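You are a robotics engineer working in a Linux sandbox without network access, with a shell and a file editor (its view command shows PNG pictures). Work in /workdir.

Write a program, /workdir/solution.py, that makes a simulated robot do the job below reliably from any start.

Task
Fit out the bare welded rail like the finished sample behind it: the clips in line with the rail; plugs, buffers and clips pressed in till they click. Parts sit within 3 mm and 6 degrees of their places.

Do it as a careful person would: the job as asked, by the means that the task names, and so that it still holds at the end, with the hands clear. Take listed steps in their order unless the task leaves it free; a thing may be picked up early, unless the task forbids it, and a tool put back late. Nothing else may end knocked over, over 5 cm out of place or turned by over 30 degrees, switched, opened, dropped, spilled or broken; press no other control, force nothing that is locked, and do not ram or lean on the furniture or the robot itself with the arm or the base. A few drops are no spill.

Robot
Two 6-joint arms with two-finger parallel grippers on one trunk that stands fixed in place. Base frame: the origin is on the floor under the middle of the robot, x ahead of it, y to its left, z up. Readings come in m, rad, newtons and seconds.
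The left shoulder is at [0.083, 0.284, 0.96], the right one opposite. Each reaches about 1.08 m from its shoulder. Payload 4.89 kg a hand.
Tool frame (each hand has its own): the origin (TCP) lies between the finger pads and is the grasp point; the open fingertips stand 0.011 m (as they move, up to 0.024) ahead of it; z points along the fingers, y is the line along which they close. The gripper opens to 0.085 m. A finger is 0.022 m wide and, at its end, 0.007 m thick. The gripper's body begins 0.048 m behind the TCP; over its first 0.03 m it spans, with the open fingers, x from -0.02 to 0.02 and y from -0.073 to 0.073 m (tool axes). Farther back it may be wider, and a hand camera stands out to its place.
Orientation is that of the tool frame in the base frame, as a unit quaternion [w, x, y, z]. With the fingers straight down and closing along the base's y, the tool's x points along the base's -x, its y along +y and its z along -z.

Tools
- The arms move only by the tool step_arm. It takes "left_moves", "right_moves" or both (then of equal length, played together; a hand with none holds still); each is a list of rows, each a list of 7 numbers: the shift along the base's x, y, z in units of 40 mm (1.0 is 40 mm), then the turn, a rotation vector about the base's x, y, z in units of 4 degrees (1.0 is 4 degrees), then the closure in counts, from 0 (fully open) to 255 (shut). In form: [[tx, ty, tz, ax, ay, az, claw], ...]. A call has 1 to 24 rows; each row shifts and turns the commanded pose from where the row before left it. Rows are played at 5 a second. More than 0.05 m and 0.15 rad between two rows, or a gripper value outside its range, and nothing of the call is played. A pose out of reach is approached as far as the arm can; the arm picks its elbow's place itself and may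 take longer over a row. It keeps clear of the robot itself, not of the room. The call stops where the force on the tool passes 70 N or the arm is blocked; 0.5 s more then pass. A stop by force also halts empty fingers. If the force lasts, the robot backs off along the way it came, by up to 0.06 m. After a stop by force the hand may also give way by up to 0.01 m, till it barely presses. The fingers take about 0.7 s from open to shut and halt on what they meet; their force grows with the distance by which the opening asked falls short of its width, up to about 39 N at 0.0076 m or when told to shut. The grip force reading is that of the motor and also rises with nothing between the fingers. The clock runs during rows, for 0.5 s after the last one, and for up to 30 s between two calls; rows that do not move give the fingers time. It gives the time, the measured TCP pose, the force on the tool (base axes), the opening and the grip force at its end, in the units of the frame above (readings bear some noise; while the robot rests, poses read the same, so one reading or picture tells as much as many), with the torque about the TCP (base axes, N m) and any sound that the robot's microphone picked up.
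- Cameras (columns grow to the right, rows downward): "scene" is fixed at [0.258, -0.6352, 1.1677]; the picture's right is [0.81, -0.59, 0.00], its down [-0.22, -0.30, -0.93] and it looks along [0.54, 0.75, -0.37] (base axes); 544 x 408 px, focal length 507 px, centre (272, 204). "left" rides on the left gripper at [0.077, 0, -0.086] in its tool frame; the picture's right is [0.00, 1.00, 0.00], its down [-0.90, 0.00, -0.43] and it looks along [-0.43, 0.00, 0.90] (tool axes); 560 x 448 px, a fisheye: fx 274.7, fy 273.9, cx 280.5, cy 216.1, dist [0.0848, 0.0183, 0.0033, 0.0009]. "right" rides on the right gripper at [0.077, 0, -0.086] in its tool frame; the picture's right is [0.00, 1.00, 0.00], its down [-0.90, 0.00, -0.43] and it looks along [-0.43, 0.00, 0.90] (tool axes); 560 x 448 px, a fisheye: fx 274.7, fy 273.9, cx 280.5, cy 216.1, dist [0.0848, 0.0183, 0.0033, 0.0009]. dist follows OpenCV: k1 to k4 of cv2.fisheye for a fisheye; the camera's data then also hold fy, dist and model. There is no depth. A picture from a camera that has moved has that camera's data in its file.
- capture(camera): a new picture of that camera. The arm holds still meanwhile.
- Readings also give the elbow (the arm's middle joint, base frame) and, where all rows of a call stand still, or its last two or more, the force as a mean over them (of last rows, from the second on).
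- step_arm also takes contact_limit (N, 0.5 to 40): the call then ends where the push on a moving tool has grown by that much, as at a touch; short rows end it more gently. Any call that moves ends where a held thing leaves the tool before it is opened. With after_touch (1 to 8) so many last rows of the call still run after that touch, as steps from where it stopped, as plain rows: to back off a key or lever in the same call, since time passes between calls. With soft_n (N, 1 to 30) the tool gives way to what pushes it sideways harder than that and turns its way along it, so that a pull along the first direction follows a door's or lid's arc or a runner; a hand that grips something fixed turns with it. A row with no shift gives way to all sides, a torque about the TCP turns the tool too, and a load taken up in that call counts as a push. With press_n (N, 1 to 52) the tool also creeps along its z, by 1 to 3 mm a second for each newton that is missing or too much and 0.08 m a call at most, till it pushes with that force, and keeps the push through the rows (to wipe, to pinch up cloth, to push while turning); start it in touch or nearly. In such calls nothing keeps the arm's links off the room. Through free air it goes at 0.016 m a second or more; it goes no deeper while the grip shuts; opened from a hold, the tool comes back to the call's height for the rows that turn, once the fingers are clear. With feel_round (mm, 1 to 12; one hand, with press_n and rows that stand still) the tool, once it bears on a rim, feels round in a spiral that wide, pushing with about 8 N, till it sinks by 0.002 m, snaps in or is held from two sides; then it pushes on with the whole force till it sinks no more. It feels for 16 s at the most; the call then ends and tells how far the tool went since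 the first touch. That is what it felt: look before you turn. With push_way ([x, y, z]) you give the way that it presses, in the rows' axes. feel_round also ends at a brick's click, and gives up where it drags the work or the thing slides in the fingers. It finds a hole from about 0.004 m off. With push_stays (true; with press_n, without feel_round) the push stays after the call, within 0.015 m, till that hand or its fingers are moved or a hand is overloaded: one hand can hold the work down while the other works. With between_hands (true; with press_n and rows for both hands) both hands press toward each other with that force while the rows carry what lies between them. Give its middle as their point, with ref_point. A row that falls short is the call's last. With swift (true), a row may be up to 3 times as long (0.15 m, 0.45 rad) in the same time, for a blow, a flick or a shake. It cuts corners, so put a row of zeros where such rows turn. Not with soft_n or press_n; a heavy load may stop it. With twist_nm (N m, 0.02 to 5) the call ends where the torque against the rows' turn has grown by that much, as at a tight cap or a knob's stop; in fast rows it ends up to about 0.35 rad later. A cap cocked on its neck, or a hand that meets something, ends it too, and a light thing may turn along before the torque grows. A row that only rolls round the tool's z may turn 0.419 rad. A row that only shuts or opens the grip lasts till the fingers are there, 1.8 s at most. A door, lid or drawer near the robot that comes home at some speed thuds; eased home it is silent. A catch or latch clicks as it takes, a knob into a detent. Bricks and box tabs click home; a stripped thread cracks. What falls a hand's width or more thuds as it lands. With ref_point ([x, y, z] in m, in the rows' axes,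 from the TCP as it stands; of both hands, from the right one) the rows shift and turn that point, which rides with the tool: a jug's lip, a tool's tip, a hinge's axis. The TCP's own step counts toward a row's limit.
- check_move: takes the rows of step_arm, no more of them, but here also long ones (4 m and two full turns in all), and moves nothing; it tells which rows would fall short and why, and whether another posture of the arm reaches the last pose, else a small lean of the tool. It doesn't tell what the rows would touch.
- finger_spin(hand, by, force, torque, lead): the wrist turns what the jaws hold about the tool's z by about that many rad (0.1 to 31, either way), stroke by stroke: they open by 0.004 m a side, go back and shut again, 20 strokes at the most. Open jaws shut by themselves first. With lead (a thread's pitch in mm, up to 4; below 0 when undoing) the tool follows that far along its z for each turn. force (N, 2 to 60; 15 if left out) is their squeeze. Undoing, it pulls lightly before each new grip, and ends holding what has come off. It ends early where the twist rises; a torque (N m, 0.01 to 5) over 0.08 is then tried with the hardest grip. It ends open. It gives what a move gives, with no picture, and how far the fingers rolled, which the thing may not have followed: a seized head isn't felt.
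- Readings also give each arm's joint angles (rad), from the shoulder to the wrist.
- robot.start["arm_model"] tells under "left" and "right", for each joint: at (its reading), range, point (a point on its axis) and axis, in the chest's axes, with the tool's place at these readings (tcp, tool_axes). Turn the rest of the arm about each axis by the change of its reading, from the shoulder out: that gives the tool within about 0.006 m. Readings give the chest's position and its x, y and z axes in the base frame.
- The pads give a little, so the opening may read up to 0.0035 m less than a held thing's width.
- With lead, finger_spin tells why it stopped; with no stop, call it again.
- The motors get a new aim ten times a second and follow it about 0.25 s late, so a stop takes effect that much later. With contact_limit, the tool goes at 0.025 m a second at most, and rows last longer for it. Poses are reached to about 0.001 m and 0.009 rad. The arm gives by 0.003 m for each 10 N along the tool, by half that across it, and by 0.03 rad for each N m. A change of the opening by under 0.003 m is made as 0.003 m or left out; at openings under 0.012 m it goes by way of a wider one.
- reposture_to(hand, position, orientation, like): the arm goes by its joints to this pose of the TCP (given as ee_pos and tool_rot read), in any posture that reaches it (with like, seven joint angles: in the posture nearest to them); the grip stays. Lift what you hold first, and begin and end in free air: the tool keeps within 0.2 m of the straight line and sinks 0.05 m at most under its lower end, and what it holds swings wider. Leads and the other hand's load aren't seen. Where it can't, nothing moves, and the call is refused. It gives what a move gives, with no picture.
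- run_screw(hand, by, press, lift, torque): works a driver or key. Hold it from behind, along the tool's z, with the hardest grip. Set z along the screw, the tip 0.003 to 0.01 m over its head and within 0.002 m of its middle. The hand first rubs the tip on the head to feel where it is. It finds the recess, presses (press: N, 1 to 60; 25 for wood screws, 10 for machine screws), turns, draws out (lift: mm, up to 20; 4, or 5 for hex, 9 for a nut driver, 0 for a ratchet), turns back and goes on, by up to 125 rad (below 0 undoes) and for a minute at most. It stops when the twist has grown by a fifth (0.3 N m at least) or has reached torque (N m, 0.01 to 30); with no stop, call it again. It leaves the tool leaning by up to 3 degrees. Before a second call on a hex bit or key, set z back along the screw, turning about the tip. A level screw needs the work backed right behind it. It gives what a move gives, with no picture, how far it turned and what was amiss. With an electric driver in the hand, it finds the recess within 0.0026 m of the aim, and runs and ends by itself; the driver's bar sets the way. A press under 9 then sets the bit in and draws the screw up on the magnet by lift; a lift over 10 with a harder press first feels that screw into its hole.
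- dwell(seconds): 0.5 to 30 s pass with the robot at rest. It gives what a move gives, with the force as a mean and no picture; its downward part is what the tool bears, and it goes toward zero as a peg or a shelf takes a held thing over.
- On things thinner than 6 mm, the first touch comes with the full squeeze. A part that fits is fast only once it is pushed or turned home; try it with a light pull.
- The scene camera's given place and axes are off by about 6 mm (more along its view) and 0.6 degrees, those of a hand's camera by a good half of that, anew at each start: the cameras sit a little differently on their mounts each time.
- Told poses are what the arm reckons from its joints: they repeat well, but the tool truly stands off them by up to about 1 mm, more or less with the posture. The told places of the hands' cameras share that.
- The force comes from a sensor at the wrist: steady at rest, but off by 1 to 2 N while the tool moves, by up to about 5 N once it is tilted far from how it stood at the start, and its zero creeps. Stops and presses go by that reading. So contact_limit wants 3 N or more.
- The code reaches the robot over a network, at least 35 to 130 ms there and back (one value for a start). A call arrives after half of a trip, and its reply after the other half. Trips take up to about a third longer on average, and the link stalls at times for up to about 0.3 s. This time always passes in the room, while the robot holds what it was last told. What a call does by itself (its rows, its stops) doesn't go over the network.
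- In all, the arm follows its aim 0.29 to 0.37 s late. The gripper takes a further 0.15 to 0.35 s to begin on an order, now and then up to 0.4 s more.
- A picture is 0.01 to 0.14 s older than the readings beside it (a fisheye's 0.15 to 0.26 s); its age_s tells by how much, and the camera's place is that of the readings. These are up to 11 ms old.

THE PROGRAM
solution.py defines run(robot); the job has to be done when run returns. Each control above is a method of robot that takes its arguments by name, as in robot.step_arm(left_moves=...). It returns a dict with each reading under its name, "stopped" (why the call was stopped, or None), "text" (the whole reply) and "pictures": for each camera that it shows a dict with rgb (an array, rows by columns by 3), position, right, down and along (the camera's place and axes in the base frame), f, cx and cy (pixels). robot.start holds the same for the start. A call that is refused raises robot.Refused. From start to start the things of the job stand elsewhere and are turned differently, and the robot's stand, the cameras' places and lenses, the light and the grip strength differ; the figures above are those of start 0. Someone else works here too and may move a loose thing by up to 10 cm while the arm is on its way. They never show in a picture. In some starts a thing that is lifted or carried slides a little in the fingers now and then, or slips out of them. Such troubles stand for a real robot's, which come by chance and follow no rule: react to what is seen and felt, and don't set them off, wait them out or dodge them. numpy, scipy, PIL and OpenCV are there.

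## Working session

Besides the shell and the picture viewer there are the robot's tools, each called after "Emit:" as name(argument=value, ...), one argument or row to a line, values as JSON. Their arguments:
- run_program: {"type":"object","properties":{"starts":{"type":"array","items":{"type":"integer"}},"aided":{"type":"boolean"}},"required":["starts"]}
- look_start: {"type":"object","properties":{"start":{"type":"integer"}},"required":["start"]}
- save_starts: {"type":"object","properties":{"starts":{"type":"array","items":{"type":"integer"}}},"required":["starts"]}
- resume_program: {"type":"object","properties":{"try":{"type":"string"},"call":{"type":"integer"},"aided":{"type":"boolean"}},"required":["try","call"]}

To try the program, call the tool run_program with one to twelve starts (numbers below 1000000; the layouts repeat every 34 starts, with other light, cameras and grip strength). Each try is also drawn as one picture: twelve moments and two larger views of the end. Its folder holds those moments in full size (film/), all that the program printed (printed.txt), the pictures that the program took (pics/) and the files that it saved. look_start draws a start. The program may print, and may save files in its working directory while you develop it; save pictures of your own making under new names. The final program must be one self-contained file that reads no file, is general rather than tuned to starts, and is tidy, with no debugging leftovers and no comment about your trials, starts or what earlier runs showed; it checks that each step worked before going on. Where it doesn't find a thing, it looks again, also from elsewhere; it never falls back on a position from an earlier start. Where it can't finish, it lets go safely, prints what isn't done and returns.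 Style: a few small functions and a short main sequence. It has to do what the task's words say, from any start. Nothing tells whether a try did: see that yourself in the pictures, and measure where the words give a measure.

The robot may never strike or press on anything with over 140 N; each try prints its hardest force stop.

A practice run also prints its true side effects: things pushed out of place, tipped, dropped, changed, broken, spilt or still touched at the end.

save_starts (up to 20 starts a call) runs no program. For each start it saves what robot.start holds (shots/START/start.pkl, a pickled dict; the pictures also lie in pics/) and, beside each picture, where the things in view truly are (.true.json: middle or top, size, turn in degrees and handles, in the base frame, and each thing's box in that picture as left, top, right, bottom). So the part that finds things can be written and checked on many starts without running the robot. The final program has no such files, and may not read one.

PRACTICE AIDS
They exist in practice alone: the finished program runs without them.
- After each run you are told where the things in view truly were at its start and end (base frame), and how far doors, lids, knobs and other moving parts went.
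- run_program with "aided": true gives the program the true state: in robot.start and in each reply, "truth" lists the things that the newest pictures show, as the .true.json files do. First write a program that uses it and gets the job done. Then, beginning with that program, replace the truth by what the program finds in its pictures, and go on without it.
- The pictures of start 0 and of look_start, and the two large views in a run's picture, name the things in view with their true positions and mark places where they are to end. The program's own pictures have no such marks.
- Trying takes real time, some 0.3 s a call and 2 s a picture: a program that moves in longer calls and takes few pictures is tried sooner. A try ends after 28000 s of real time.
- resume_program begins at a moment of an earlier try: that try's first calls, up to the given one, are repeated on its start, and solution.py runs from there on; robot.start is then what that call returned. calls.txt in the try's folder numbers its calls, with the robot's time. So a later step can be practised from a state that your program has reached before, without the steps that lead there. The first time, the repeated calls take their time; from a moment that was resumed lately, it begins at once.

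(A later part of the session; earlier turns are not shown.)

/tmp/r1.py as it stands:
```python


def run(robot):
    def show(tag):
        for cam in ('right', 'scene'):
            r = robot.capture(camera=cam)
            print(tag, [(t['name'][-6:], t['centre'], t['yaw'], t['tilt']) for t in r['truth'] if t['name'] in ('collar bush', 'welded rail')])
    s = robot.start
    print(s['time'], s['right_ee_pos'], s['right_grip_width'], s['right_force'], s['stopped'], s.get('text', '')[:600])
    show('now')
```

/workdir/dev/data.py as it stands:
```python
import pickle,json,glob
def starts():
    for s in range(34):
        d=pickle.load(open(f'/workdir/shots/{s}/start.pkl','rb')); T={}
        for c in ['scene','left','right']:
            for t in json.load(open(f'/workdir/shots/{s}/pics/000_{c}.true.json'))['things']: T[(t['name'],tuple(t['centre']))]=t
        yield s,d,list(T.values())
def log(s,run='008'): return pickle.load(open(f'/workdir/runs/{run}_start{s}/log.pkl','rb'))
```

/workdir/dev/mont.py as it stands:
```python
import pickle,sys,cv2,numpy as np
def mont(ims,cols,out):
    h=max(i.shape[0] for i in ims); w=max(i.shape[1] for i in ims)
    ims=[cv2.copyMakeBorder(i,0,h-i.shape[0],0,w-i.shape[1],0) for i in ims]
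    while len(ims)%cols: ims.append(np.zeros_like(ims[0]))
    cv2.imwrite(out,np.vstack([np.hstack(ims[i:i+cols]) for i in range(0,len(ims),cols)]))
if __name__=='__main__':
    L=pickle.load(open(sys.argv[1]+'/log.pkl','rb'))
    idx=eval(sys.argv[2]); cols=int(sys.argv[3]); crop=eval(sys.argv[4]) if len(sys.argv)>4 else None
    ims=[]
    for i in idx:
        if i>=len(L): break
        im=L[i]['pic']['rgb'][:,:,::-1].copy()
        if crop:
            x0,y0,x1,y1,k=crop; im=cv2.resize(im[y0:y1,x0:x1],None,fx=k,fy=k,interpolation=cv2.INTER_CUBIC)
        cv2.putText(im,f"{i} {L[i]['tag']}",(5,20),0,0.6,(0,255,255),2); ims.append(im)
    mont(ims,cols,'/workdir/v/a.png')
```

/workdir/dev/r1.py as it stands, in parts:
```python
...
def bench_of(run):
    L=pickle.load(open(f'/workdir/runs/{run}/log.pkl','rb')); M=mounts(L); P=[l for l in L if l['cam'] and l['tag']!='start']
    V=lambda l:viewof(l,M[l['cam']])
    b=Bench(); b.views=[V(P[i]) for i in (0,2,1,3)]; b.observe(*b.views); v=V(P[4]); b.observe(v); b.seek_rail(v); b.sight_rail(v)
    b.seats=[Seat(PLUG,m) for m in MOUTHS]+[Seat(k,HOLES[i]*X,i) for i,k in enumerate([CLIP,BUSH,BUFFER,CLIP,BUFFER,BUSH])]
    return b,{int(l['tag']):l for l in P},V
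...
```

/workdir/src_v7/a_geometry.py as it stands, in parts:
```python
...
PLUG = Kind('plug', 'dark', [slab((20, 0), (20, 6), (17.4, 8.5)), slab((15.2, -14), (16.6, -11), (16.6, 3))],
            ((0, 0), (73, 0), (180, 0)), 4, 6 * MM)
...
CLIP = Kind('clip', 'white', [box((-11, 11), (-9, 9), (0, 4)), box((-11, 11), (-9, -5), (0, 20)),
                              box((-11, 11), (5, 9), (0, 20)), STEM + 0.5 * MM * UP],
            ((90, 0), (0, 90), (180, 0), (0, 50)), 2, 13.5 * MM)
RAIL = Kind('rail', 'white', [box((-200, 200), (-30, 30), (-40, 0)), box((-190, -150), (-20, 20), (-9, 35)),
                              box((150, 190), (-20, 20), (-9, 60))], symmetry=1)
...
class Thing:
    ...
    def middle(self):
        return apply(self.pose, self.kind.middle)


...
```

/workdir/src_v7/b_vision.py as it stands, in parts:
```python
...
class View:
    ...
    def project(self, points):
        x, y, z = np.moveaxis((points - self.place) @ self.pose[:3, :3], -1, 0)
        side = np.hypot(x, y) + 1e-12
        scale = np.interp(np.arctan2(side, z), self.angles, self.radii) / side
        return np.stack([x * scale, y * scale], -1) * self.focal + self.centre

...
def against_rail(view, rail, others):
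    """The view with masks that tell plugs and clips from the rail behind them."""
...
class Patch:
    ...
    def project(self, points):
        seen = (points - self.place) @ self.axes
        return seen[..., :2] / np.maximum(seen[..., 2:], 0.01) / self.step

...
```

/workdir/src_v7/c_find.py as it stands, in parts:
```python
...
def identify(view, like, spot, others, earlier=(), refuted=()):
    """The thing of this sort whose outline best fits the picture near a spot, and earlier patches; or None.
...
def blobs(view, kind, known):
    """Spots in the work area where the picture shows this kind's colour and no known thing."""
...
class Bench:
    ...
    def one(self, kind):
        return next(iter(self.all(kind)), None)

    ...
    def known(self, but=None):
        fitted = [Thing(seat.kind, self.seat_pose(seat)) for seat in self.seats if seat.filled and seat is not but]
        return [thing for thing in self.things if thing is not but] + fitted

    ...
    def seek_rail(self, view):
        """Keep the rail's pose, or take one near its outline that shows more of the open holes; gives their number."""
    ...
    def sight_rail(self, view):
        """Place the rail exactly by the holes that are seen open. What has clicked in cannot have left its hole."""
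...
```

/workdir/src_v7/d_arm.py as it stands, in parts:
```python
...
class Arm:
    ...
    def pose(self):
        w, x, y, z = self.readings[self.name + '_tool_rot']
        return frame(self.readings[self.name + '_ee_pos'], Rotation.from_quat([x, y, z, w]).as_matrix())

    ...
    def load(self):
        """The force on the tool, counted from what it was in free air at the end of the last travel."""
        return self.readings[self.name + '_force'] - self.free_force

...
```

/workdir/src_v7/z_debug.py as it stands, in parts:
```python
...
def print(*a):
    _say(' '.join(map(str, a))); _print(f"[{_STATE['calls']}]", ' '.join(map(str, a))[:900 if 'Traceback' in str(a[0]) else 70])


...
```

View /workdir/v/a69.png

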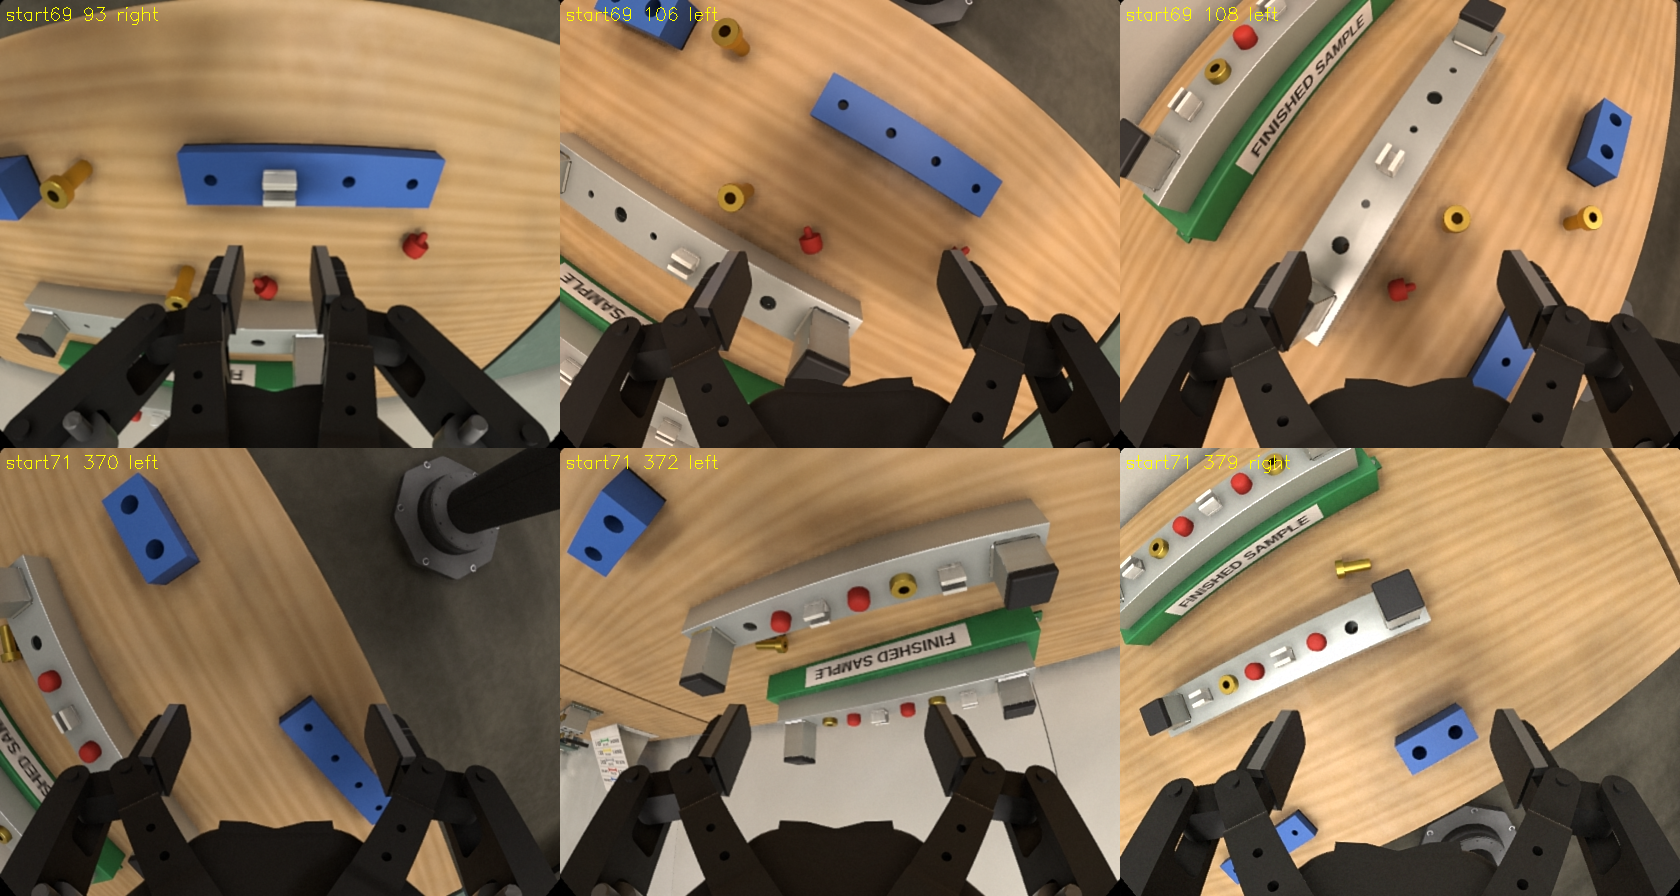

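```bash
cd /workdir/dev; export OMP_NUM_THREADS=1 OPENBLAS_NUM_THREADS=1; cat ../src/z_debug.py; python3 - <<'E'
import pickle,numpy as np
L=pickle.load(open('/workdir/runs/027_start69/log.pkl','rb'))
print([ (l['tag'],l['cam']) for l in L][:60]); print(L[5].keys())
E
grep -c "" ../runs/0*/trace.txt | wc -l; grep -h -B2 "left the tool" ../runs/02[0-7]*/trace.txt | grep -v Trouble | cut -c1-120 | head -120
```

```text
import pickle, time, traceback
SURVEY_ONLY = False
_LOG, _STATE = [], dict(truth=None, read=None, calls=0, t0=time.process_time())
_NAME = {'plug': 'tube plug', 'bush': 'collar bush', 'buffer': 'rubber buffer', 'clip': 'cable clip', 'rail': 'welded rail'}
np.set_printoptions(suppress=True, precision=1, linewidth=200)


def _err(kind, pose):
    c = [k for k in _STATE['truth'] or [] if k['name'] == _NAME.get(kind.name, kind.name)]
    if not c:
        return ''
    m = apply(pose, kind.middle)
    k = min(c, key=lambda k: np.linalg.norm(m - k['centre']))
    return f"err {(m - k['centre']) * 1000} y{k['yaw']:.0f} t{k['tilt']}"


def _al(p):
    return f"az {np.degrees(bearing(p[:3, 1])) - 90:.0f} lean {np.degrees(np.arcsin(-p[2, 0])):.0f}"


def _say(s):
    open('trace.txt', 'a').write(s + '\n')


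_print = print


def print(*a):
    _say(' '.join(map(str, a))); _print(f"[{_STATE['calls']}]", ' '.join(map(str, a))[:900 if 'Traceback' in str(a[0]) else 70])


def note(tag, **k):
    r, a = _STATE['read'], k.get('arm')
    s = ''
    if tag == 'hover':
        p = k['part']; s = f"{p.kind.name} {p.middle() * 1000} tilt {np.degrees(np.arccos(p.pose[2, 2])):.0f} x {np.degrees(bearing(p.pose[:3, 0])):.0f} {_err(p.kind, p.pose)}"
    elif tag == 'move':
        m = k['move']; s = f"{m.arm.name} cost {m.cost:.1f} pick {_al(m.pick)} -> {m.seat and m.seat.place * 1000} {m.goal[:2, 3] * 1000} {_al(m.goal @ np.linalg.inv(m.hold))} short {m.short * 1000:.1f}"
    elif tag == 'gripped':
        s = f"w {a.opening() * 1000:.1f} off {gap(k['move'].pick, a.pose())[0] * 1000} f {a.load()}"
    elif tag == 'sighted':
        p = k['bench'].one(RAIL).pose; s = f"{sorted(k['seen'])} {p[:3, 3] * 1000} {np.degrees(bearing(p[:3, 0])):.1f} {_err(RAIL, p)}"
    elif tag == 'held':
        s = _err(k['move'].kind, a.pose() @ k['move'].hold)
        if not s: return
    elif tag == 'peck':
        s = f"{np.array(k['at'])} depth {k['depth'] * 1000:.1f} off {gap(k['aim'], a.pose())[0][:2] * 1000} f {a.load()} tq {np.array(r[a.name + '_ft_torque']) * 100}"
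    elif tag == 'pressed':
        s = f"{k['load']} click {k['click']}"
    elif tag == 'touch':
        s = f"{a.name} {_al(k['tool'])} height {k['height'] * 1000:.1f}"
    elif tag == 'surveyed':
        b = k['bench']; s = ' '.join(t.kind.name for t in b.things) + ' | ' + ' '.join(f"{x.kind.name}{x.hole}" for x in b.seats)
    else:
        s = ' '.join(f'{n}={v}' for n, v in k.items() if n != 'arm')
    _LOG.append(dict(cam=None, tag=tag, text=s, move=k.get('move') and dict(hold=k['move'].hold.copy(), width=k['move'].width, kind=k['move'].kind.name)))
    _say(f"[{_STATE['calls']} {r['time']:.0f}s] {tag} {s}")


class _Proxy:
    def __init__(self, robot):
        self.robot, self.start, self.Refused = robot, robot.start, robot.Refused
        _STATE['read'] = {k: v for k, v in robot.start.items() if k not in ('pictures', 'arm_model')}
        for h in ('left', 'right'):
            if h in robot.start.get('pictures', {}):
                _LOG.append(dict(cam=h, tag='start', pic=robot.start['pictures'][h], truth=robot.start.get('truth'), read=_STATE['read']))

    def step_arm(self, **k):
        r = self.robot.step_arm(**k); _STATE['calls'] += 1
        _STATE['read'] = {n: v for n, v in r.items() if n != 'pictures'}
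        if r['stopped'] and 'contact_limit' not in k or r.get('heard') not in (None, 'snap'):
            _say(f"[{_STATE['calls']} {r['time']:.0f}s] STOP/HEARD {r['stopped']} {r.get('heard')}")
        return r

    def capture(self, camera):
        r = self.robot.capture(camera=camera); _STATE['calls'] += 1; _STATE['truth'] = r.get('truth')
        _LOG.append(dict(cam=camera, tag=str(_STATE['calls']), pic=r['pictures'][camera], truth=r.get('truth'), read=_STATE['read']))
        return r


_run = run


def run(robot):
    try:
        _run(_Proxy(robot))
    except Exception:
        print(traceback.format_exc()[-900:])
    finally:
        pickle.dump(_LOG, open('log.pkl', 'wb'))
        print(f"END t={_STATE['read']['time']:.0f} cpu={time.process_time() - _STATE['t0']:.0f}")
[('start', 'left'), ('start', 'right'), ('4', 'left'), ('6', 'left'), ('10', 'right'), ('12', 'right'), ('14', 'right'), ('sighted', None), ('surveyed', None), ('16', 'right'), ('hover', None), ('move', None), ('gripped', None), ('lifted', None), ('24', 'right'), ('sighted', None), ('held', None), ('peck', None), ('pressed', None), ('42', 'left'), ('hover', None), ('move', None), ('gripped', None), ('lifted', None), ('51', 'left'), ('sighted', None), ('held', None), ('peck', None), ('pressed', None), ('69', 'left'), ('hover', None), ('move', None), ('gripped', None), ('lifted', None), ('75', 'left'), ('sighted', None), ('held', None), ('peck', None), ('pressed', None), ('93', 'right'), ('hover', None), ('move', None), ('gripped', None), ('lifted', None), ('106', 'left'), ('108', 'left'), ('sighted', None), ('111', 'right'), ('114', 'left'), ('117', 'right'), ('120', 'left'), ('124', 'right'), ('hover', None), ('move', None), ('gripped', None), ('lifted', None), ('138', 'right'), ('hover', None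), ('move', None), ('gripped', None)]
dict_keys(['cam', 'tag', 'pic', 'truth', 'read'])
71
[18 55s] move right cost 0.1 pick az 14 lean 12 -> [170.   0.  60.] [ 887.8 -114.7] az -0 lean 12 short 0.0
[24 66s] gripped w 40.0 off [ 0.1 -0.4  0.1] f [-0.5 -0.1 -0.2]
[25 67s] STOP/HEARD stopped in row 4 (right hand): the held thing left the tool; the commanded pose is now the measured 
--
[335 746s] lifted load=[-0.4 -0.2 -1.1]
DROP bush path
[336 748s] STOP/HEARD stopped in row 5 (left hand): the held thing left the tool; the commanded pose is now the measured
--
[208 448s] gripped w 20.1 off [-0.3 -0.8  1.2] f [-1.   1.5  6.4]
[209 450s] lifted load=[ 0.3  0.  -0.3]
[210 455s] STOP/HEARD stopped in row 20 (right hand): the held thing left the tool; the commanded pose is now the measur
--
[224 561s] lifted load=[ 1.2 -0.4 -1.4]
DROP clip near
[230 576s] STOP/HEARD stopped in row 1 (left hand): the held thing left the tool; the commanded pose is now the measured
--
[249 556s] gripped w 20.8 off [-0.8  0.2 -0.3] f [ 0.3 -0.5 -0.3]
[250 558s] lifted load=[ 0.2 -0.1 -0.2]
[251 563s] STOP/HEARD stopped in row 22 (left hand): the held thing left the tool; the commanded pose is now the measure
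--
[319 692s] gripped w 25.0 off [-0.2 -0.1  1. ] f [-0.4 -0.6  0.5]
[320 693s] lifted load=[-1.3 -0.4 -0.6]
[321 695s] STOP/HEARD stopped in row 6 (right hand): the held thing left the tool; the commanded pose is now the measure
--
[335 736s] gripped w 25.0 off [-0.1  0.3  0.6] f [-0.6  0.1 -0.4]
[336 737s] lifted load=[ 0.3  0.2 -1.9]
[337 739s] STOP/HEARD stopped in row 6 (right hand): the held thing left the tool; the commanded pose is now the measure
--
[24 63s] gripped w 39.9 off [0.1 0.5 0.5] f [ 0.5 -0.5 -0.8]
[25 64s] lifted load=[ 0.   0.6 -0.9]
[26 67s] STOP/HEARD stopped in row 11 (right hand): the held thing left the tool; the commanded pose is now the measured
--
[122 310s] lifted load=[-1.8 -1.7 17.9]
[125 317s] STOP/HEARD stopped in row 11 (right hand): the held thing left the tool; the commanded pose is now the measur
--
[145 291s] gripped w 39.9 off [ 0.4  0.3 -0.1] f [ 0.8 -0.8  0.4]
[146 293s] lifted load=[ 0.5 -0.5 -1.2]
[147 294s] STOP/HEARD stopped in row 5 (right hand): the held thing left the tool; the commanded pose is now the measure
--
[21 54s] gripped w 40.0 off [-0.2 -0.1  0.3] f [-0.2 -0.2 -0.2]
[22 56s] lifted load=[ 0.3  0.  -0.3]
[24 63s] STOP/HEARD stopped in row 4 (left hand): the held thing left the tool; the commanded pose is now the measured o
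--
[76 144s] move right cost 1.3 pick az -25 lean -0 -> None [ 680. -240.] az -30 lean -0 short 0.0
[82 154s] gripped w 40.0 off [ 0.4 -0.1  0.2] f [-0.3 -0.3 -0.4]
[83 155s] STOP/HEARD stopped in row 4 (right hand): the held thing left the tool; the commanded pose is now the measured
--
[99 204s] gripped w 21.8 off [-0.2 -0.8 -0. ] f [-1.   0.  -0.6]
[100 206s] lifted load=[-0.5  0.5 -0.7]
[101 207s] STOP/HEARD stopped in row 4 (right hand): the held thing left the tool; the commanded pose is now the measure
--
[243 598s] move right cost 9.8 pick az -22 lean 17 -> None [680. -40.] az -34 lean 17 short 0.0
[249 630s] gripped w 25.0 off [-0.4  0.3  1.9] f [-0.8 -0.4  2.6]
[250 632s] STOP/HEARD stopped in row 4 (right hand): the held thing left the tool; the commanded pose is now the measure
--
[289 816s] gripped w 25.0 off [ 0.9 -0.  -0.2] f [-0.6  0.1 -0.6]
[290 817s] lifted load=[-0.6 -0.4 -1.7]
[291 823s] STOP/HEARD stopped in row 24 (right hand): the held thing left the tool; the commanded pose is now the measur
--
[86 184s] gripped w 22.0 off [-0.7 -0.1 -0. ] f [ 0.2 -0.6 -0.4]
[87 186s] lifted load=[ 0.1 -0.2 -0.5]
[88 188s] STOP/HEARD stopped in row 6 (right hand): the held thing left the tool; the commanded pose is now the measured
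```

```bash
cd /workdir/dev; export OMP_NUM_THREADS=1 OPENBLAS_NUM_THREADS=1; python3 pv.py 027_start88:600,605,609,612,616,620,628,630,636,708,711,714; cp ../v/a.png ../v/a88b.png; cat ../src/b_vision.py
```

```text
# ---------------------------------------------------------------- pictures

CAMERA_PLACE = np.array([0.077, 0, -0.086])


def tones_of(rgb, table):
    """Redness, blueness and lightness, relative to the wood in the pixels that show the table."""
    red, green, blue = cv2.split(np.log(cv2.GaussianBlur(rgb, (0, 0), 0.7) + 8))
    tones = np.dstack([red - green, blue - green, green])
    wood = (abs(tones[..., 0] - 0.22) < 0.17) & (abs(tones[..., 1] + 0.38) < 0.22) & (green > 4)
    wood = next((w for w in (wood & table, wood) if w.mean() > 0.01), green > 0)
    return tones - np.median(tones[wood], 0)


def colour_masks(tones):
    a, b, light = cv2.split(tones)
    masks = dict(red=ramp(a, 0.25, 0.55), blue=ramp(b, 0.42, 0.62) * ramp(-a, 0.1, 0.25))
    masks['green'] = ramp(-a, 0.35, 0.6) * (1 - masks['blue'])
    masks['gold'] = ramp(-b, 0.12, 0.36) * (1 - masks['red']) * (1 - masks['green'])
    plain = np.clip(1 - sum(masks.values()), 0, 1)
    grey = cv2.morphologyEx(plain * ramp(b - a, 0.1, 0.3), cv2.MORPH_OPEN, np.ones((3, 3)))
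    masks['dark'] = np.maximum(plain * ramp(-light, 0.95, 1.35), grey * ramp(-light, 0.2, 0.45))
    masks['white'] = grey
    masks['wood'] = np.clip(plain - np.maximum(grey, masks['dark']), 0, 1)
    return masks


def shade_mask(rgb):
    """Spots that are much darker than what lies round them."""
    grey = rgb.mean(2)
    return ramp(grey / (cv2.morphologyEx(grey, cv2.MORPH_CLOSE, np.ones((41, 41))) + 1), 0.8, 0.6)


def matte(rgb, mask):
    """The mask with its edge put halfway between the colours on either side of it."""
    inner, outer = (cv2.erode(side.astype(np.float32), np.ones((3, 3))) for side in (mask > 0.5, mask < 0.3))
    near = [cv2.GaussianBlur(side, (0, 0), 1.5) for side in (inner, outer)]
    front, back = (cv2.GaussianBlur(rgb * side[..., None], (0, 0), 1.5) / (share[..., None] + 1e-6)
                   for side, share in zip((inner, outer), near))
    contrast = ((front - back) ** 2).sum(2)
    edge = (np.minimum(*near) > 0.02) & (contrast > 400)
    return np.where(edge, np.clip(((rgb - back) * (front - back)).sum(2) / (contrast + 1), 0, 1), mask)


class View:
    """A hand camera's picture, placed by the tool's pose and the camera's correction on its mount."""

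    def __init__(self, picture, tool, opening, mount):
        self.rgb = picture['rgb'].astype(np.float32)
        axes = Rotation.from_matrix(np.column_stack([picture[k] for k in ('right', 'down', 'along')]))
        self.tool, self.told = tool, frame(apply(tool, CAMERA_PLACE), axes.as_matrix())
        self.pose = self.told @ mount
        self.place = self.pose[:3, 3]
        self.focal = np.array([picture['f'], picture['fy']])
        self.centre = np.array([picture['cx'], picture['cy']]) - 0.5
        self.angles = np.linspace(0, np.pi, 2000)
        self.radii = self.angles * np.polyval([*picture['dist'][::-1], 1], self.angles ** 2)
        self.clear = 1 - self.outline([apply(tool, solid) for solid in fingers(opening)], 2)
        self.clear[int(0.8 * len(self.clear)):] = 0
        self.pixels = np.dstack(np.indices(self.clear.shape)[::-1])
        floor = self.on_level(self.pixels, TABLE)
        table = (abs(floor[..., 0] - 0.95) < 0.25) & (abs(floor[..., 1]) < 0.55) & (self.clear > 0)
        self.tones = tones_of(self.rgb, table)
        self.masks = dict(colour_masks(self.tones), shade=shade_mask(self.rgb))
        self.mattes, self.backdrop = {}, None

    def project(self, points):
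        x, y, z = np.moveaxis((points - self.place) @ self.pose[:3, :3], -1, 0)
        side = np.hypot(x, y) + 1e-12
        scale = np.interp(np.arctan2(side, z), self.angles, self.radii) / side
        return np.stack([x * scale, y * scale], -1) * self.focal + self.centre

    def ray(self, pixels):
        flat = (pixels - self.centre) / self.focal
        radius = np.linalg.norm(flat, axis=-1, keepdims=True) + 1e-12
        angle = np.interp(radius, self.radii, self.angles)
        return np.concatenate([flat * np.sin(angle) / radius, np.cos(angle)], -1) @ self.pose[:3, :3].T

    def on_level(self, pixels, height):
        ray = self.ray(pixels)
        return self.place + ray * (height - self.place[2]) / np.minimum(ray[..., 2:], -1e-3)

    def sample(self, image, points):
        """The image's values where a grid of points shows; zero outside the picture."""
        return cv2.remap(image, self.project(points).astype(np.float32), None, cv2.INTER_LINEAR)

    def mask(self, colour):
        if colour not in self.mattes:
            self.mattes[colour] = matte(self.rgb, self.masks[colour])
        return self.mattes[colour]

    def outline(self, solids, margin):
        """Where convex solids show in the picture, widened by some pixels."""
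        image = np.zeros(self.rgb.shape[:2], np.float32)
        for solid in solids:
            pieces = np.linspace(solid.mean(0), solid, 2)[1:]
            if np.ptp(solid, axis=0).max() > 0.15:
                cuts = np.linspace(solid[:4], solid[4:], 9)
                pieces = np.concatenate([cuts[:-1], cuts[1:]], 1)
            for piece in pieces:
                if (unit(piece - self.place) @ self.pose[:3, 2]).min() > -0.2:
                    cv2.fillConvexPoly(image, cv2.convexHull(self.project(piece).round().astype(np.int32)), 1)
        return cv2.dilate(image, np.ones((2 * margin + 1,) * 2))


def uneven(view, rail, plain):
    """Where something breaks the rail's sameness along its length, looking only at the plain pixels."""
    grid = apply(rail, np.dstack([*np.mgrid[-100:101, -143:144][::-1] * MM, np.zeros((201, 287))]))
    usable = cv2.erode(view.sample(plain, grid), np.ones((3, 5))) > 0.99
    slope = cv2.Sobel(cv2.GaussianBlur(view.sample(view.tones, grid), (0, 0), 0.7), -1, 1, 0) / 8
    slope[..., 2] -= cv2.blur(slope[..., 2], (15, 1))
    edges = np.linalg.norm(slope * [2, 2, 1], axis=2) * usable
    found = (edges > 0.012 + 2.5 * np.median(np.append(edges[usable], 0))).astype(np.float32)
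    for step, size in ((cv2.MORPH_CLOSE, (1, 21)), (cv2.MORPH_CLOSE, (5, 5)),
                       (cv2.MORPH_OPEN, (5, 5)), (cv2.MORPH_ERODE, (3, 5))):
        found = cv2.morphologyEx(found, step, np.ones(size))
    cells = apply(np.linalg.inv(rail), view.on_level(view.pixels, rail[2, 3]))[..., :2] / MM + [143, 100]
    return cv2.remap(found, cells.astype(np.float32), None, cv2.INTER_LINEAR)


def against_rail(view, rail, others):
    """The view with masks that tell plugs and clips from the rail behind them."""
    def outline(solids, margin):
        return view.outline([apply(rail.pose, solid) for solid in solids], margin)

    whole, uprights = outline(RAIL.solids, 2), outline(RAIL.solids[1:], 3)
    top = np.maximum(uprights, outline([box((-200, 200), (-30, 30), (-1, 0))], 0))
    ends = outline([box((x, x + 1), (-30, 30), (-40, 0)) for x in (-200, 199)], 2) * (1 - top)
    dark = ramp(-view.tones[..., 2], 0.4, 0.65) * (1 - ends)
    holes = outline([lathe((BORES[i] / MM / 2 + 1, 0), (0, 0)) + HOLES[i] * X for i in find_holes(view, rail.pose)], 2)
    taken = view.outline([solid for thing in others if thing is not rail for solid in thing.solids()], 3)
    plain = outline(RAIL.solids[:1], 4) * view.clear * (1 - np.max([uprights, holes, taken], 0))
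    view = copy(view)
    view.masks, view.mattes, view.backdrop = dict(view.masks), {}, rail
    view.masks['dark'] = np.where(whole, dark * (1 - holes), view.masks['dark'])
    view.masks['white'] = np.maximum(uneven(view, rail.pose, plain), view.masks['white'] * (1 - whole))
    view.mattes['white'] = view.masks['white']
    return view


class Patch:
    """A small undistorted cut-out of a view, in which outlines are compared with a mask."""

    def __init__(self, view, mask, weight, centre, radius, size=56):
        along = unit(centre - view.place)
        right = unit(np.cross(view.pose[:3, 1], along))
        self.axes, self.place = np.column_stack([right, np.cross(along, right), along]), view.place
        self.step = 2 * radius / np.linalg.norm(centre - view.place) / size
        self.cells = np.indices((size, size))[::-1].reshape(2, -1).T - (size - 1) / 2
        self.points = (self.place + self.ray(self.cells)).reshape(size, size, 3)
        pixels = self.step * view.focal[0]
        self.mask = view.sample(cv2.GaussianBlur(mask, (0, 0), 0.3 * pixels + 0.1), self.points)
        self.weight = view.sample(weight, self.points)
        self.soft = 1.2 + 2 / pixels

    def ray(self, cells):
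        return np.append(cells * self.step, np.ones_like(cells[..., :1]), -1) @ self.axes.T

    def project(self, points):
        seen = (points - self.place) @ self.axes
        return seen[..., :2] / np.maximum(seen[..., 2:], 0.01) / self.step

    def cover(self, solids):
        """Soft silhouette of convex solids."""
        outside = np.inf
        for solid in solids:
            flat = self.project(solid)
            corners = flat[cv2.convexHull(flat.astype(np.float32), returnPoints=False)[:, 0]]
            normals = unit((np.roll(corners, -1, 0) - corners)[:, ::-1] * [1, -1])
            reach = normals @ self.cells.T - (normals * corners).sum(1)[:, None]
            outside = np.minimum(outside, reach.max(0))
        return np.clip(0.5 - outside / self.soft, 0, 1).reshape(self.mask.shape)

    def misfit(self, solids):
        return ((self.cover(solids) - self.mask) * self.weight).ravel()

    def slide(self, solids, reach):
        """The least squared misfit of an outline shifted by up to so many cells, and that shift."""
        gain = np.pad((2 * self.mask - 1) * self.weight ** 2, reach)
        _, best, _, cell = cv2.minMaxLoc(cv2.matchTemplate(gain, self.cover(solids).astype(np.float32), cv2.TM_CCORR))
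        return ((self.mask * self.weight) ** 2).sum() - best, np.array(cell, float) - reach


def solve(residual, count):
    """Least squares from zero over unknowns that are scaled to their likely error."""
    return least_squares(lambda x: residual(x - 9), np.full(count, 9.0), method='lm', x_scale=1.0,
                         diff_step=1e-3, xtol=2e-4, ftol=1e-4, max_nfev=25 * count).x - 9


def calibrate(view, opening):
    """The camera's correction on its mount, from where the open pads show in its picture."""
    inner, tip = opening / 2 / MM + 0.7, fingertip(opening) / MM - 0.3
    pads = [box((-12.2, 9.8), (side * inner, side * (inner + 9)), (tip - 30, tip)) for side in (-1, 1)]
    rims = [box((-14, 14), (side * (inner - 3), side * (inner + 2)), (tip - 22, tip + 3)) for side in (-1, 1)]

    def mount(x):
        return frame(x[:3] * 3.5 * MM) @ turn(x[3:] * 0.35 * DEG)

    def seen(solids, x):
        pose = view.pose @ np.linalg.inv(view.told @ mount(x)) @ view.tool
        return [[apply(pose, solid)] for solid in solids]

    def residual(x):
        return np.concatenate([p.misfit(pad) for p, pad in zip(patches, seen(pads, found + x))] + [0.7 * (found + x)])

    found = np.zeros(6)
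    for _ in range(3):
        patches = []
        for rim in seen(rims, found):
            patches.append(Patch(view, view.mask('dark'), view.clear, rim[0].mean(0), 0.025, 72))
            patches[-1].weight = patches[-1].cover(rim)
        found = found + solve(residual, 6)
    return mount(found)
```

View /workdir/v/a88b.png

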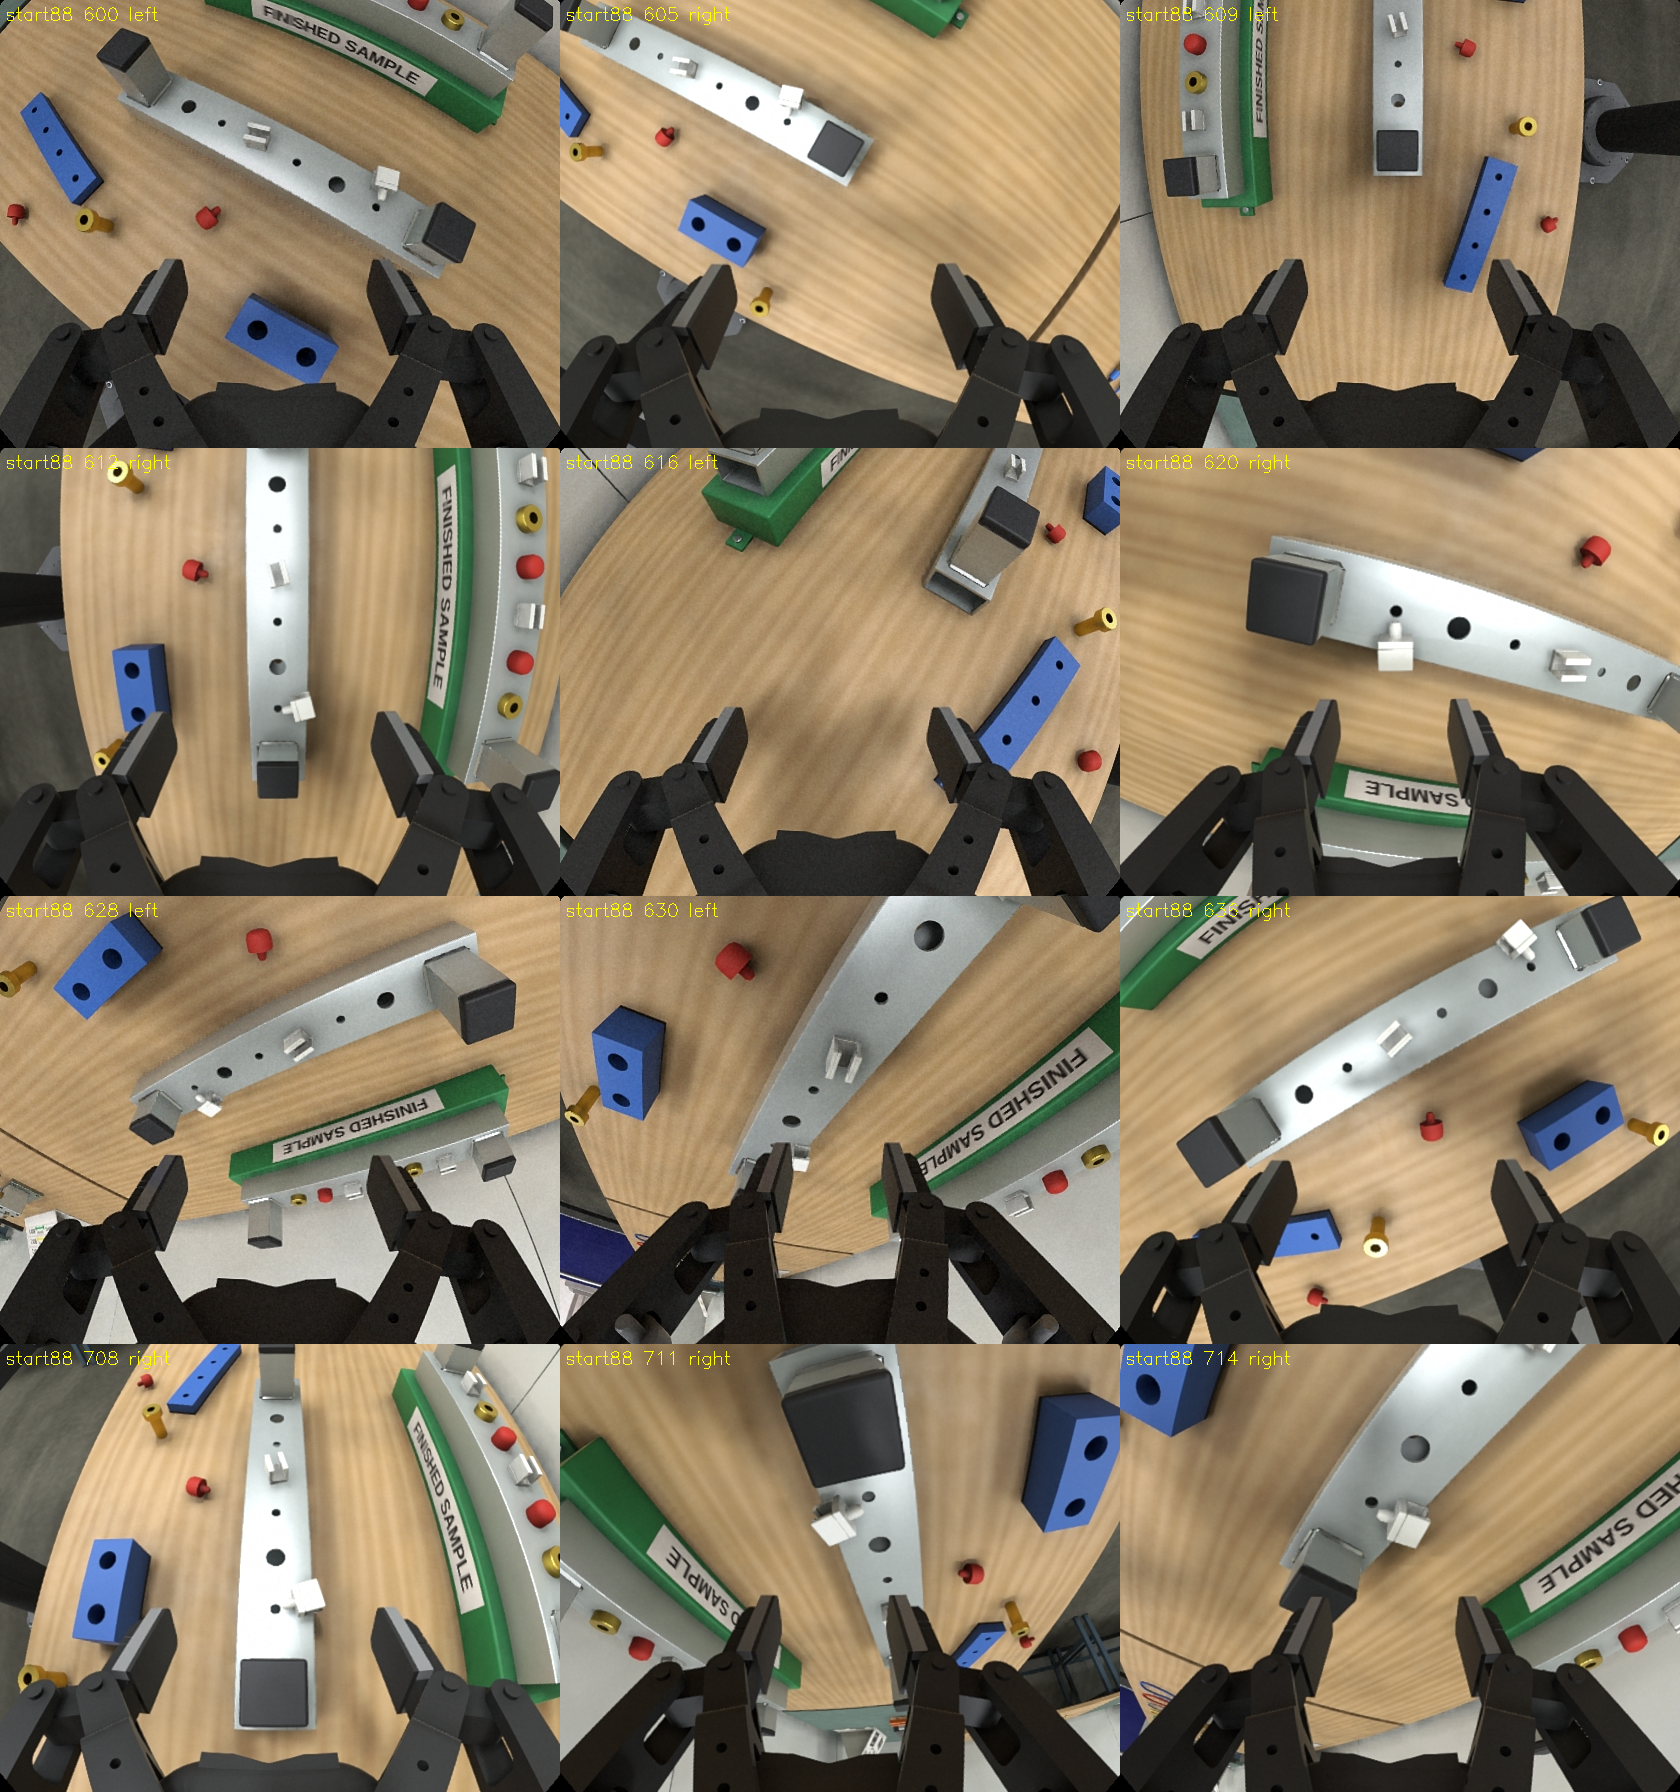

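```bash
cd /workdir/dev; export OMP_NUM_THREADS=1 OPENBLAS_NUM_THREADS=1; cat lib.py | head -40; cat > r7.py <<'E'
# r7.py RUN first last doneSeats: identify at the true places of clips on the rail
from r1 import *
run,first,last=sys.argv[1],int(sys.argv[2]),int(sys.argv[3])
b,P,V=bench_of(run); keep=[t for t in b.things if t.kind not in (PLUG,CLIP)]
ims=[]
for c in sorted(P):
    if not first<=c<=last: continue
    l=P[c]; v=V(l); b.things=list(keep)
    for i,s in enumerate(b.seats): s.filled=s.done=str(i) in sys.argv[4]
    b.seek_rail(v) if c==first else None
    b.sight_rail(v); rail=b.one(RAIL)
    for k in l['truth']:
        if k['name']=='cable clip' and 0.775<k['centre'][2]<0.8:
            p=np.array(k['centre']); px=v.project(p)
            if not (0<px[0]<560 and 0<px[1]<350): continue
            a=against_rail(v,rail,b.known()); a.scores=None
            t=identify(a,CLIP,p,b.known())
            print(c,'tilt',k['tilt'],'d',round(np.linalg.norm(p-v.place),2),'OK ' if t else 'no ',np.round(a.scores,2) if a.scores else None, a.scores and ((a.best.middle()-p)*1000).round(), a.scores and round(np.degrees(np.arccos(a.best.pose[2,2]))), len([s for s in blobs(a,CLIP,b.known()) if np.linalg.norm(a.project(s)-px)<15]))
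            x,y=px.round().astype(int); pad=lambda im:np.pad(im,[(60,60),(60,60)]+[(0,0)]*(im.ndim-2))[y:y+120,x:x+120]
            im=np.hstack([pad(l['pic']['rgb'][...,::-1]),np.dstack([pad(a.masks['white']*255)]*3).astype(np.uint8)]).copy(); cv2.putText(im,f"{c} {'OK' if t else 'no'}",(2,12),0,.45,(0,255,255),1); ims.append(im)
mont(ims[:49],7,'../v/a.png')
E
python3 r7.py 027_start88 578 720 01
```

```text
import sys,glob,pickle,time,json
for f in sorted(glob.glob('/workdir/src/[a-y]_*.py')): exec(compile(open(f).read(),f,'exec'))
import data
from mont import mont
np.set_printoptions(suppress=True,precision=2,linewidth=170)
def toolof(r,h):
    q=r[h+'_tool_rot']; return frame(r[h+'_ee_pos'],Rotation.from_quat([*q[1:],q[0]]).as_matrix())
def viewof(l,mount=np.eye(4)):
    h=l['cam']; return View(l['pic'],toolof(l['read'],h),l['read'][h+'_grip_width'],mount)
def startview(s,h,mount=np.eye(4)):
    d=pickle.load(open(f'/workdir/shots/{s}/start.pkl','rb')); return View(d['pictures'][h],toolof(d,h),d[h+'_grip_width'],mount)
def mvec(m): return np.r_[m[:3,3]*1000,Rotation.from_matrix(m[:3,:3]).as_rotvec()*1000]
def calib(L,h):
    L=[l for l in L if l['cam']==h and l['read'][h+'_grip_width']>.08]
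    l=dict(L[0]); l['pic']=dict(l['pic'],rgb=np.max([k['pic']['rgb'] for k in L],0)); return calibrate(viewof(l),.085)
NAME={'plug':'tube plug','bush':'collar bush','buffer':'rubber buffer','clip':'cable clip','rail':'welded rail'}
def match(t,T):
    n=NAME.get(t.kind.name,t.kind.name); c=[k for k in T if k['name']==n]
    if not c: return None,None
    k=min(c,key=lambda k:np.linalg.norm(np.array(k['centre'])-t.middle())); return k,(t.middle()-k['centre'])*1000
def tilt(t): return np.degrees(np.arccos(np.clip(t.pose[2,2],-1,1)))
def yawof(t):
    a=t.pose[:3,0] if abs(t.pose[2,0])<.5 and not(t.kind is BUFFER) else t.pose[:3,2]; return np.degrees(bearing(a))
def draw(v,things,k=1):
    im=cv2.resize(v.rgb[...,::-1].astype(np.uint8),None,fx=k,fy=k,interpolation=cv2.INTER_CUBIC)
    for t in things:
        for s in t.solids():
            if np.ptp(s,axis=0).max()>.06 and len(s)==8:
                for a in range(8):
                    for b in range(a):
                        if bin(a^b).count('1')==1: cv2.polylines(im,[((v.project(np.linspace(s[a],s[b],12))+.5)*k-.5).round().astype(np.int32)],False,(0,255,255),1)
            else: cv2.polylines(im,[cv2.convexHull((((v.project(s)+.5)*k-.5)*16).round().astype(np.int32))],True,(0,255,0),1,cv2.LINE_AA,4)
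    return im
def report(b,T):
    out=[]
    for t in b.things:
        k,e=match(t,T)
        if k is None: out.append(f"{t.kind.name} {t.pose[:3,3]} {yawof(t):.0f}"); continue
        per={'plug':90,'bush':1e-9,'buffer':360,'rail':360}.get(t.kind.name,180); dy=(yawof(t)-k['yaw']+per/2)%per-per/2
        out.append(f"{t.kind.name} {np.linalg.norm(e):.1f}"+(f" y{dy:.0f}" if abs(dy)>4 else '')+(f" T{tilt(t):.0f}/{k['tilt']}" if abs(tilt(t)-k['tilt'])>15 else ''))
578 tilt 0 d 0.28 no  [0. 0. 0. 0. 1.] [ 3. -7. -0.] 0 0
581 tilt 0 d 0.25 OK  [1.   0.7  0.   0.04 1.  ] [ 1. -1. -0.] 0 1
581 tilt 90 d 0.3 OK  [1.   0.91 0.02 0.19 0.99] [-0.  0. -0.] 90 1
591 tilt 0 d 0.23 no  [1.   0.65 0.   0.06 1.  ] [1. 4. 4.] 90 1
591 tilt 90 d 0.26 no  [0.67 0.36 0.01 0.01 0.59] [-1. -1. -0.] 90 1
593 tilt 0 d 0.26 no  [1.   0.26 0.   0.   1.  ] [ 5.  4. -0.] 0 0
593 tilt 90 d 0.32 OK  [1.   0.82 0.03 0.18 0.99] [-1. -2. -0.] 90 1
597 tilt 0 d 0.25 no  [1.   0.66 0.   0.06 1.  ] [ 1. -3. -0.] 0 1
600 tilt 0 d 0.27 OK  [1.   0.72 0.   0.04 1.  ] [ 3. -0. -0.] 0 1
600 tilt 90 d 0.27 OK  [1.   0.88 0.03 0.05 0.99] [-0. -2. -0.] 90 1
605 tilt 0 d 0.35 no  [1.   0.6  0.   0.04 1.  ] [1. 0. 0.] 0 1
605 tilt 90 d 0.3 OK  [1.   0.93 0.03 0.05 0.98] [5. 4. 0.] 90 1
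609 tilt 0 d 0.36 no  [1.   0.63 0.   0.01 1.  ] [ 0. -2. -0.] 0 1
612 tilt 0 d 0.26 no  [1.   0.62 0.   0.09 1.  ] [-2. -6. -0.] 0 1
612 tilt 90 d 0.27 OK  [1.   0.91 0.02 0.07 0.98] [ 4.  1. -0.] 90 1
616 tilt 0 d 0.39 no  [1.   0.42 0.   0.03 1.  ] [-6. -0. -0.] 0 0
620 tilt 0 d 0.23 no  [1.   0.45 0.   0.04 1.  ] [  4. -16.  -0.] 0 1
620 tilt 90 d 0.18 no  [1.   0.96 0.01 0.28 0.95] [-2. -3. -0.] 90 1
625 tilt 0 d 0.25 OK  [1.  0.7 0.  0.1 1. ] [-2. -5.  0.] 0 1
625 tilt 90 d 0.21 no  [1.   0.85 0.01 0.21 0.98] [5. 2. 0.] 90 1
628 tilt 0 d 0.26 OK  [1.   0.72 0.   0.03 1.  ] [-1. -2. -0.] 0 1
628 tilt 90 d 0.32 OK  [1.   0.83 0.04 0.04 1.  ] [-1. -2. -0.] 90 1
630 tilt 0 d 0.18 OK  [1.   0.75 0.   0.05 1.  ] [-0. -0. -0.] 0 1
630 tilt 90 d 0.27 no  [0.62 0.42 0.03 0.01 1.  ] [ 5. -5. -0.] 90 1
636 tilt 0 d 0.22 no  [1.   0.52 0.   0.07 1.  ] [-0. -5.  4.] 90 1
636 tilt 90 d 0.25 OK  [1.   0.91 0.02 0.15 0.98] [4. 1. 0.] 90 1
640 tilt 0 d 0.23 OK  [1.   0.71 0.   0.13 1.  ] [1. 5. 4.] 90 1
644 tilt 0 d 0.27 no  [1.   0.52 0.01 0.01 1.  ] [ 1.  1. -1.] 0 1
644 tilt 90 d 0.3 OK  [1.   0.87 0.03 0.06 0.99] [-2. -1. -1.] 90 1
647 tilt 0 d 0.26 no  [0. 0. 0. 0. 1.] [-9. 30.  0.] 0 0
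647 tilt 90 d 0.18 no  [1.   1.   0.   0.71 0.95] [ -6. -16.   0.] 90 1
651 tilt 0 d 0.26 no  [0.92 0.49 0.   0.05 1.  ] [ -0. -20.   5.] 90 1
651 tilt 90 d 0.21 no  [1.   1.   0.   0.53 0.95] [-4.  1.  1.] 90 1
655 tilt 0 d 0.26 no  [1.   0.68 0.   0.01 1.  ] [ 1. -3. -0.] 0 1
655 tilt 90 d 0.34 OK  [1.   0.76 0.04 0.03 1.  ] [-1. -2. -0.] 90 1
658 tilt 0 d 0.24 no  [1.   0.55 0.   0.05 1.  ] [ 3. -1.  0.] 0 1
658 tilt 90 d 0.18 no  [1.   0.91 0.01 0.3  0.96] [-3.  1.  0.] 90 1
662 tilt 90 d 0.21 OK  [1.   0.74 0.04 0.1  1.  ] [6. 1. 1.] 90 1
664 tilt 0 d 0.25 OK  [1.   0.8  0.   0.05 1.  ] [-0. -3. -0.] 0 1
664 tilt 90 d 0.3 OK  [1.   0.9  0.02 0.14 1.  ] [ 5. -8. -0.] 90 1
667 tilt 0 d 0.17 no  [1.   0.54 0.   0.07 1.  ] [  1. -18.   4.] 90 0
673 tilt 0 d 0.23 no  [1.   0.39 0.   0.04 1.  ] [-1. -6. -0.] 0 1
673 tilt 90 d 0.25 OK  [1.   0.85 0.02 0.09 1.  ] [-1. -4. -0.] 90 1
675 tilt 0 d 0.27 no  [1.   0.31 0.   0.06 1.  ] [ 5.  1. -0.] 0 1
675 tilt 90 d 0.29 OK  [1.   0.85 0.02 0.13 0.99] [-2. -0. -0.] 90 1
679 tilt 0 d 0.22 OK  [1.   0.83 0.   0.12 1.  ] [-1. -2.  4.] 90 0
679 tilt 90 d 0.18 no  [1.   0.99 0.   0.34 1.  ] [ 7. -4.  0.] 90 1
683 tilt 0 d 0.26 no  [1.   0.66 0.   0.07 1.  ] [-1. -3.  1.] 0 1
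683 tilt 90 d 0.21 no  [1.   0.94 0.01 0.22 0.97] [4. 2. 1.] 90 1
686 tilt 0 d 0.27 no  [1.   0.57 0.   0.06 1.  ] [ 7. -3. -0.] 0 1
686 tilt 90 d 0.23 no  [1.   0.95 0.01 0.23 0.96] [ 5.  2. -0.] 90 1
689 tilt 0 d 0.38 no  [0.63 0.32 0.   0.01 0.45] [-0. -1. -0.] 0 1
689 tilt 90 d 0.31 no  [1.   0.92 0.02 0.23 0.98] [ 0. -7. -0.] 90 1
691 tilt 0 d 0.22 OK  [1.   0.75 0.   0.1  1.  ] [-1. -9.  1.] 0 0
691 tilt 90 d 0.19 no  [1.   0.96 0.   0.29 1.  ] [-1. -2.  1.] 90 1
696 tilt 0 d 0.26 no  [1.   0.65 0.   0.05 1.  ] [  3. -11.   7.] 90 1
696 tilt 90 d 0.21 no  [1.   0.98 0.   0.49 0.96] [-1. -2.  1.] 90 1
699 tilt 0 d 0.26 OK  [1.   0.79 0.   0.06 1.  ] [ 2. -2. -0.] 0 1
699 tilt 90 d 0.26 OK  [1.   0.92 0.02 0.06 0.99] [ 1. -2. -0.] 90 1
701 tilt 0 d 0.25 no  [1.   0.41 0.   0.04 1.  ] [ 3. -2. -0.] 0 1
701 tilt 90 d 0.17 no  [1.   0.99 0.   0.41 0.95] [ -7. -12.  -0.] 90 1
706 tilt 90 d 0.21 no  [1.   0.63 0.05 0.11 1.  ] [ 7. -6.  0.] 90 0
708 tilt 0 d 0.27 no  [1.   0.63 0.   0.06 1.  ] [  2. -12.   6.] 90 1
708 tilt 90 d 0.21 OK  [1.   0.9  0.02 0.12 0.97] [4. 1. 0.] 90 1
711 tilt 0 d 0.27 no  [0. 0. 0. 0. 1.] [-12.  36.   0.] 0 0
711 tilt 90 d 0.17 OK  [1.   0.94 0.01 0.18 0.95] [-2. -5.  0.] 90 1
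714 tilt 90 d 0.17 no  [1.   0.92 0.01 0.22 0.99] [-2. -1.  0.] 90 1
718 tilt 0 d 0.28 no  [1.   0.67 0.   0.13 0.94] [ 0. -1.  4.] 90 1
718 tilt 90 d 0.22 OK  [1.   0.91 0.01 0.19 0.99] [-1. -2.  0.] 90 1
```

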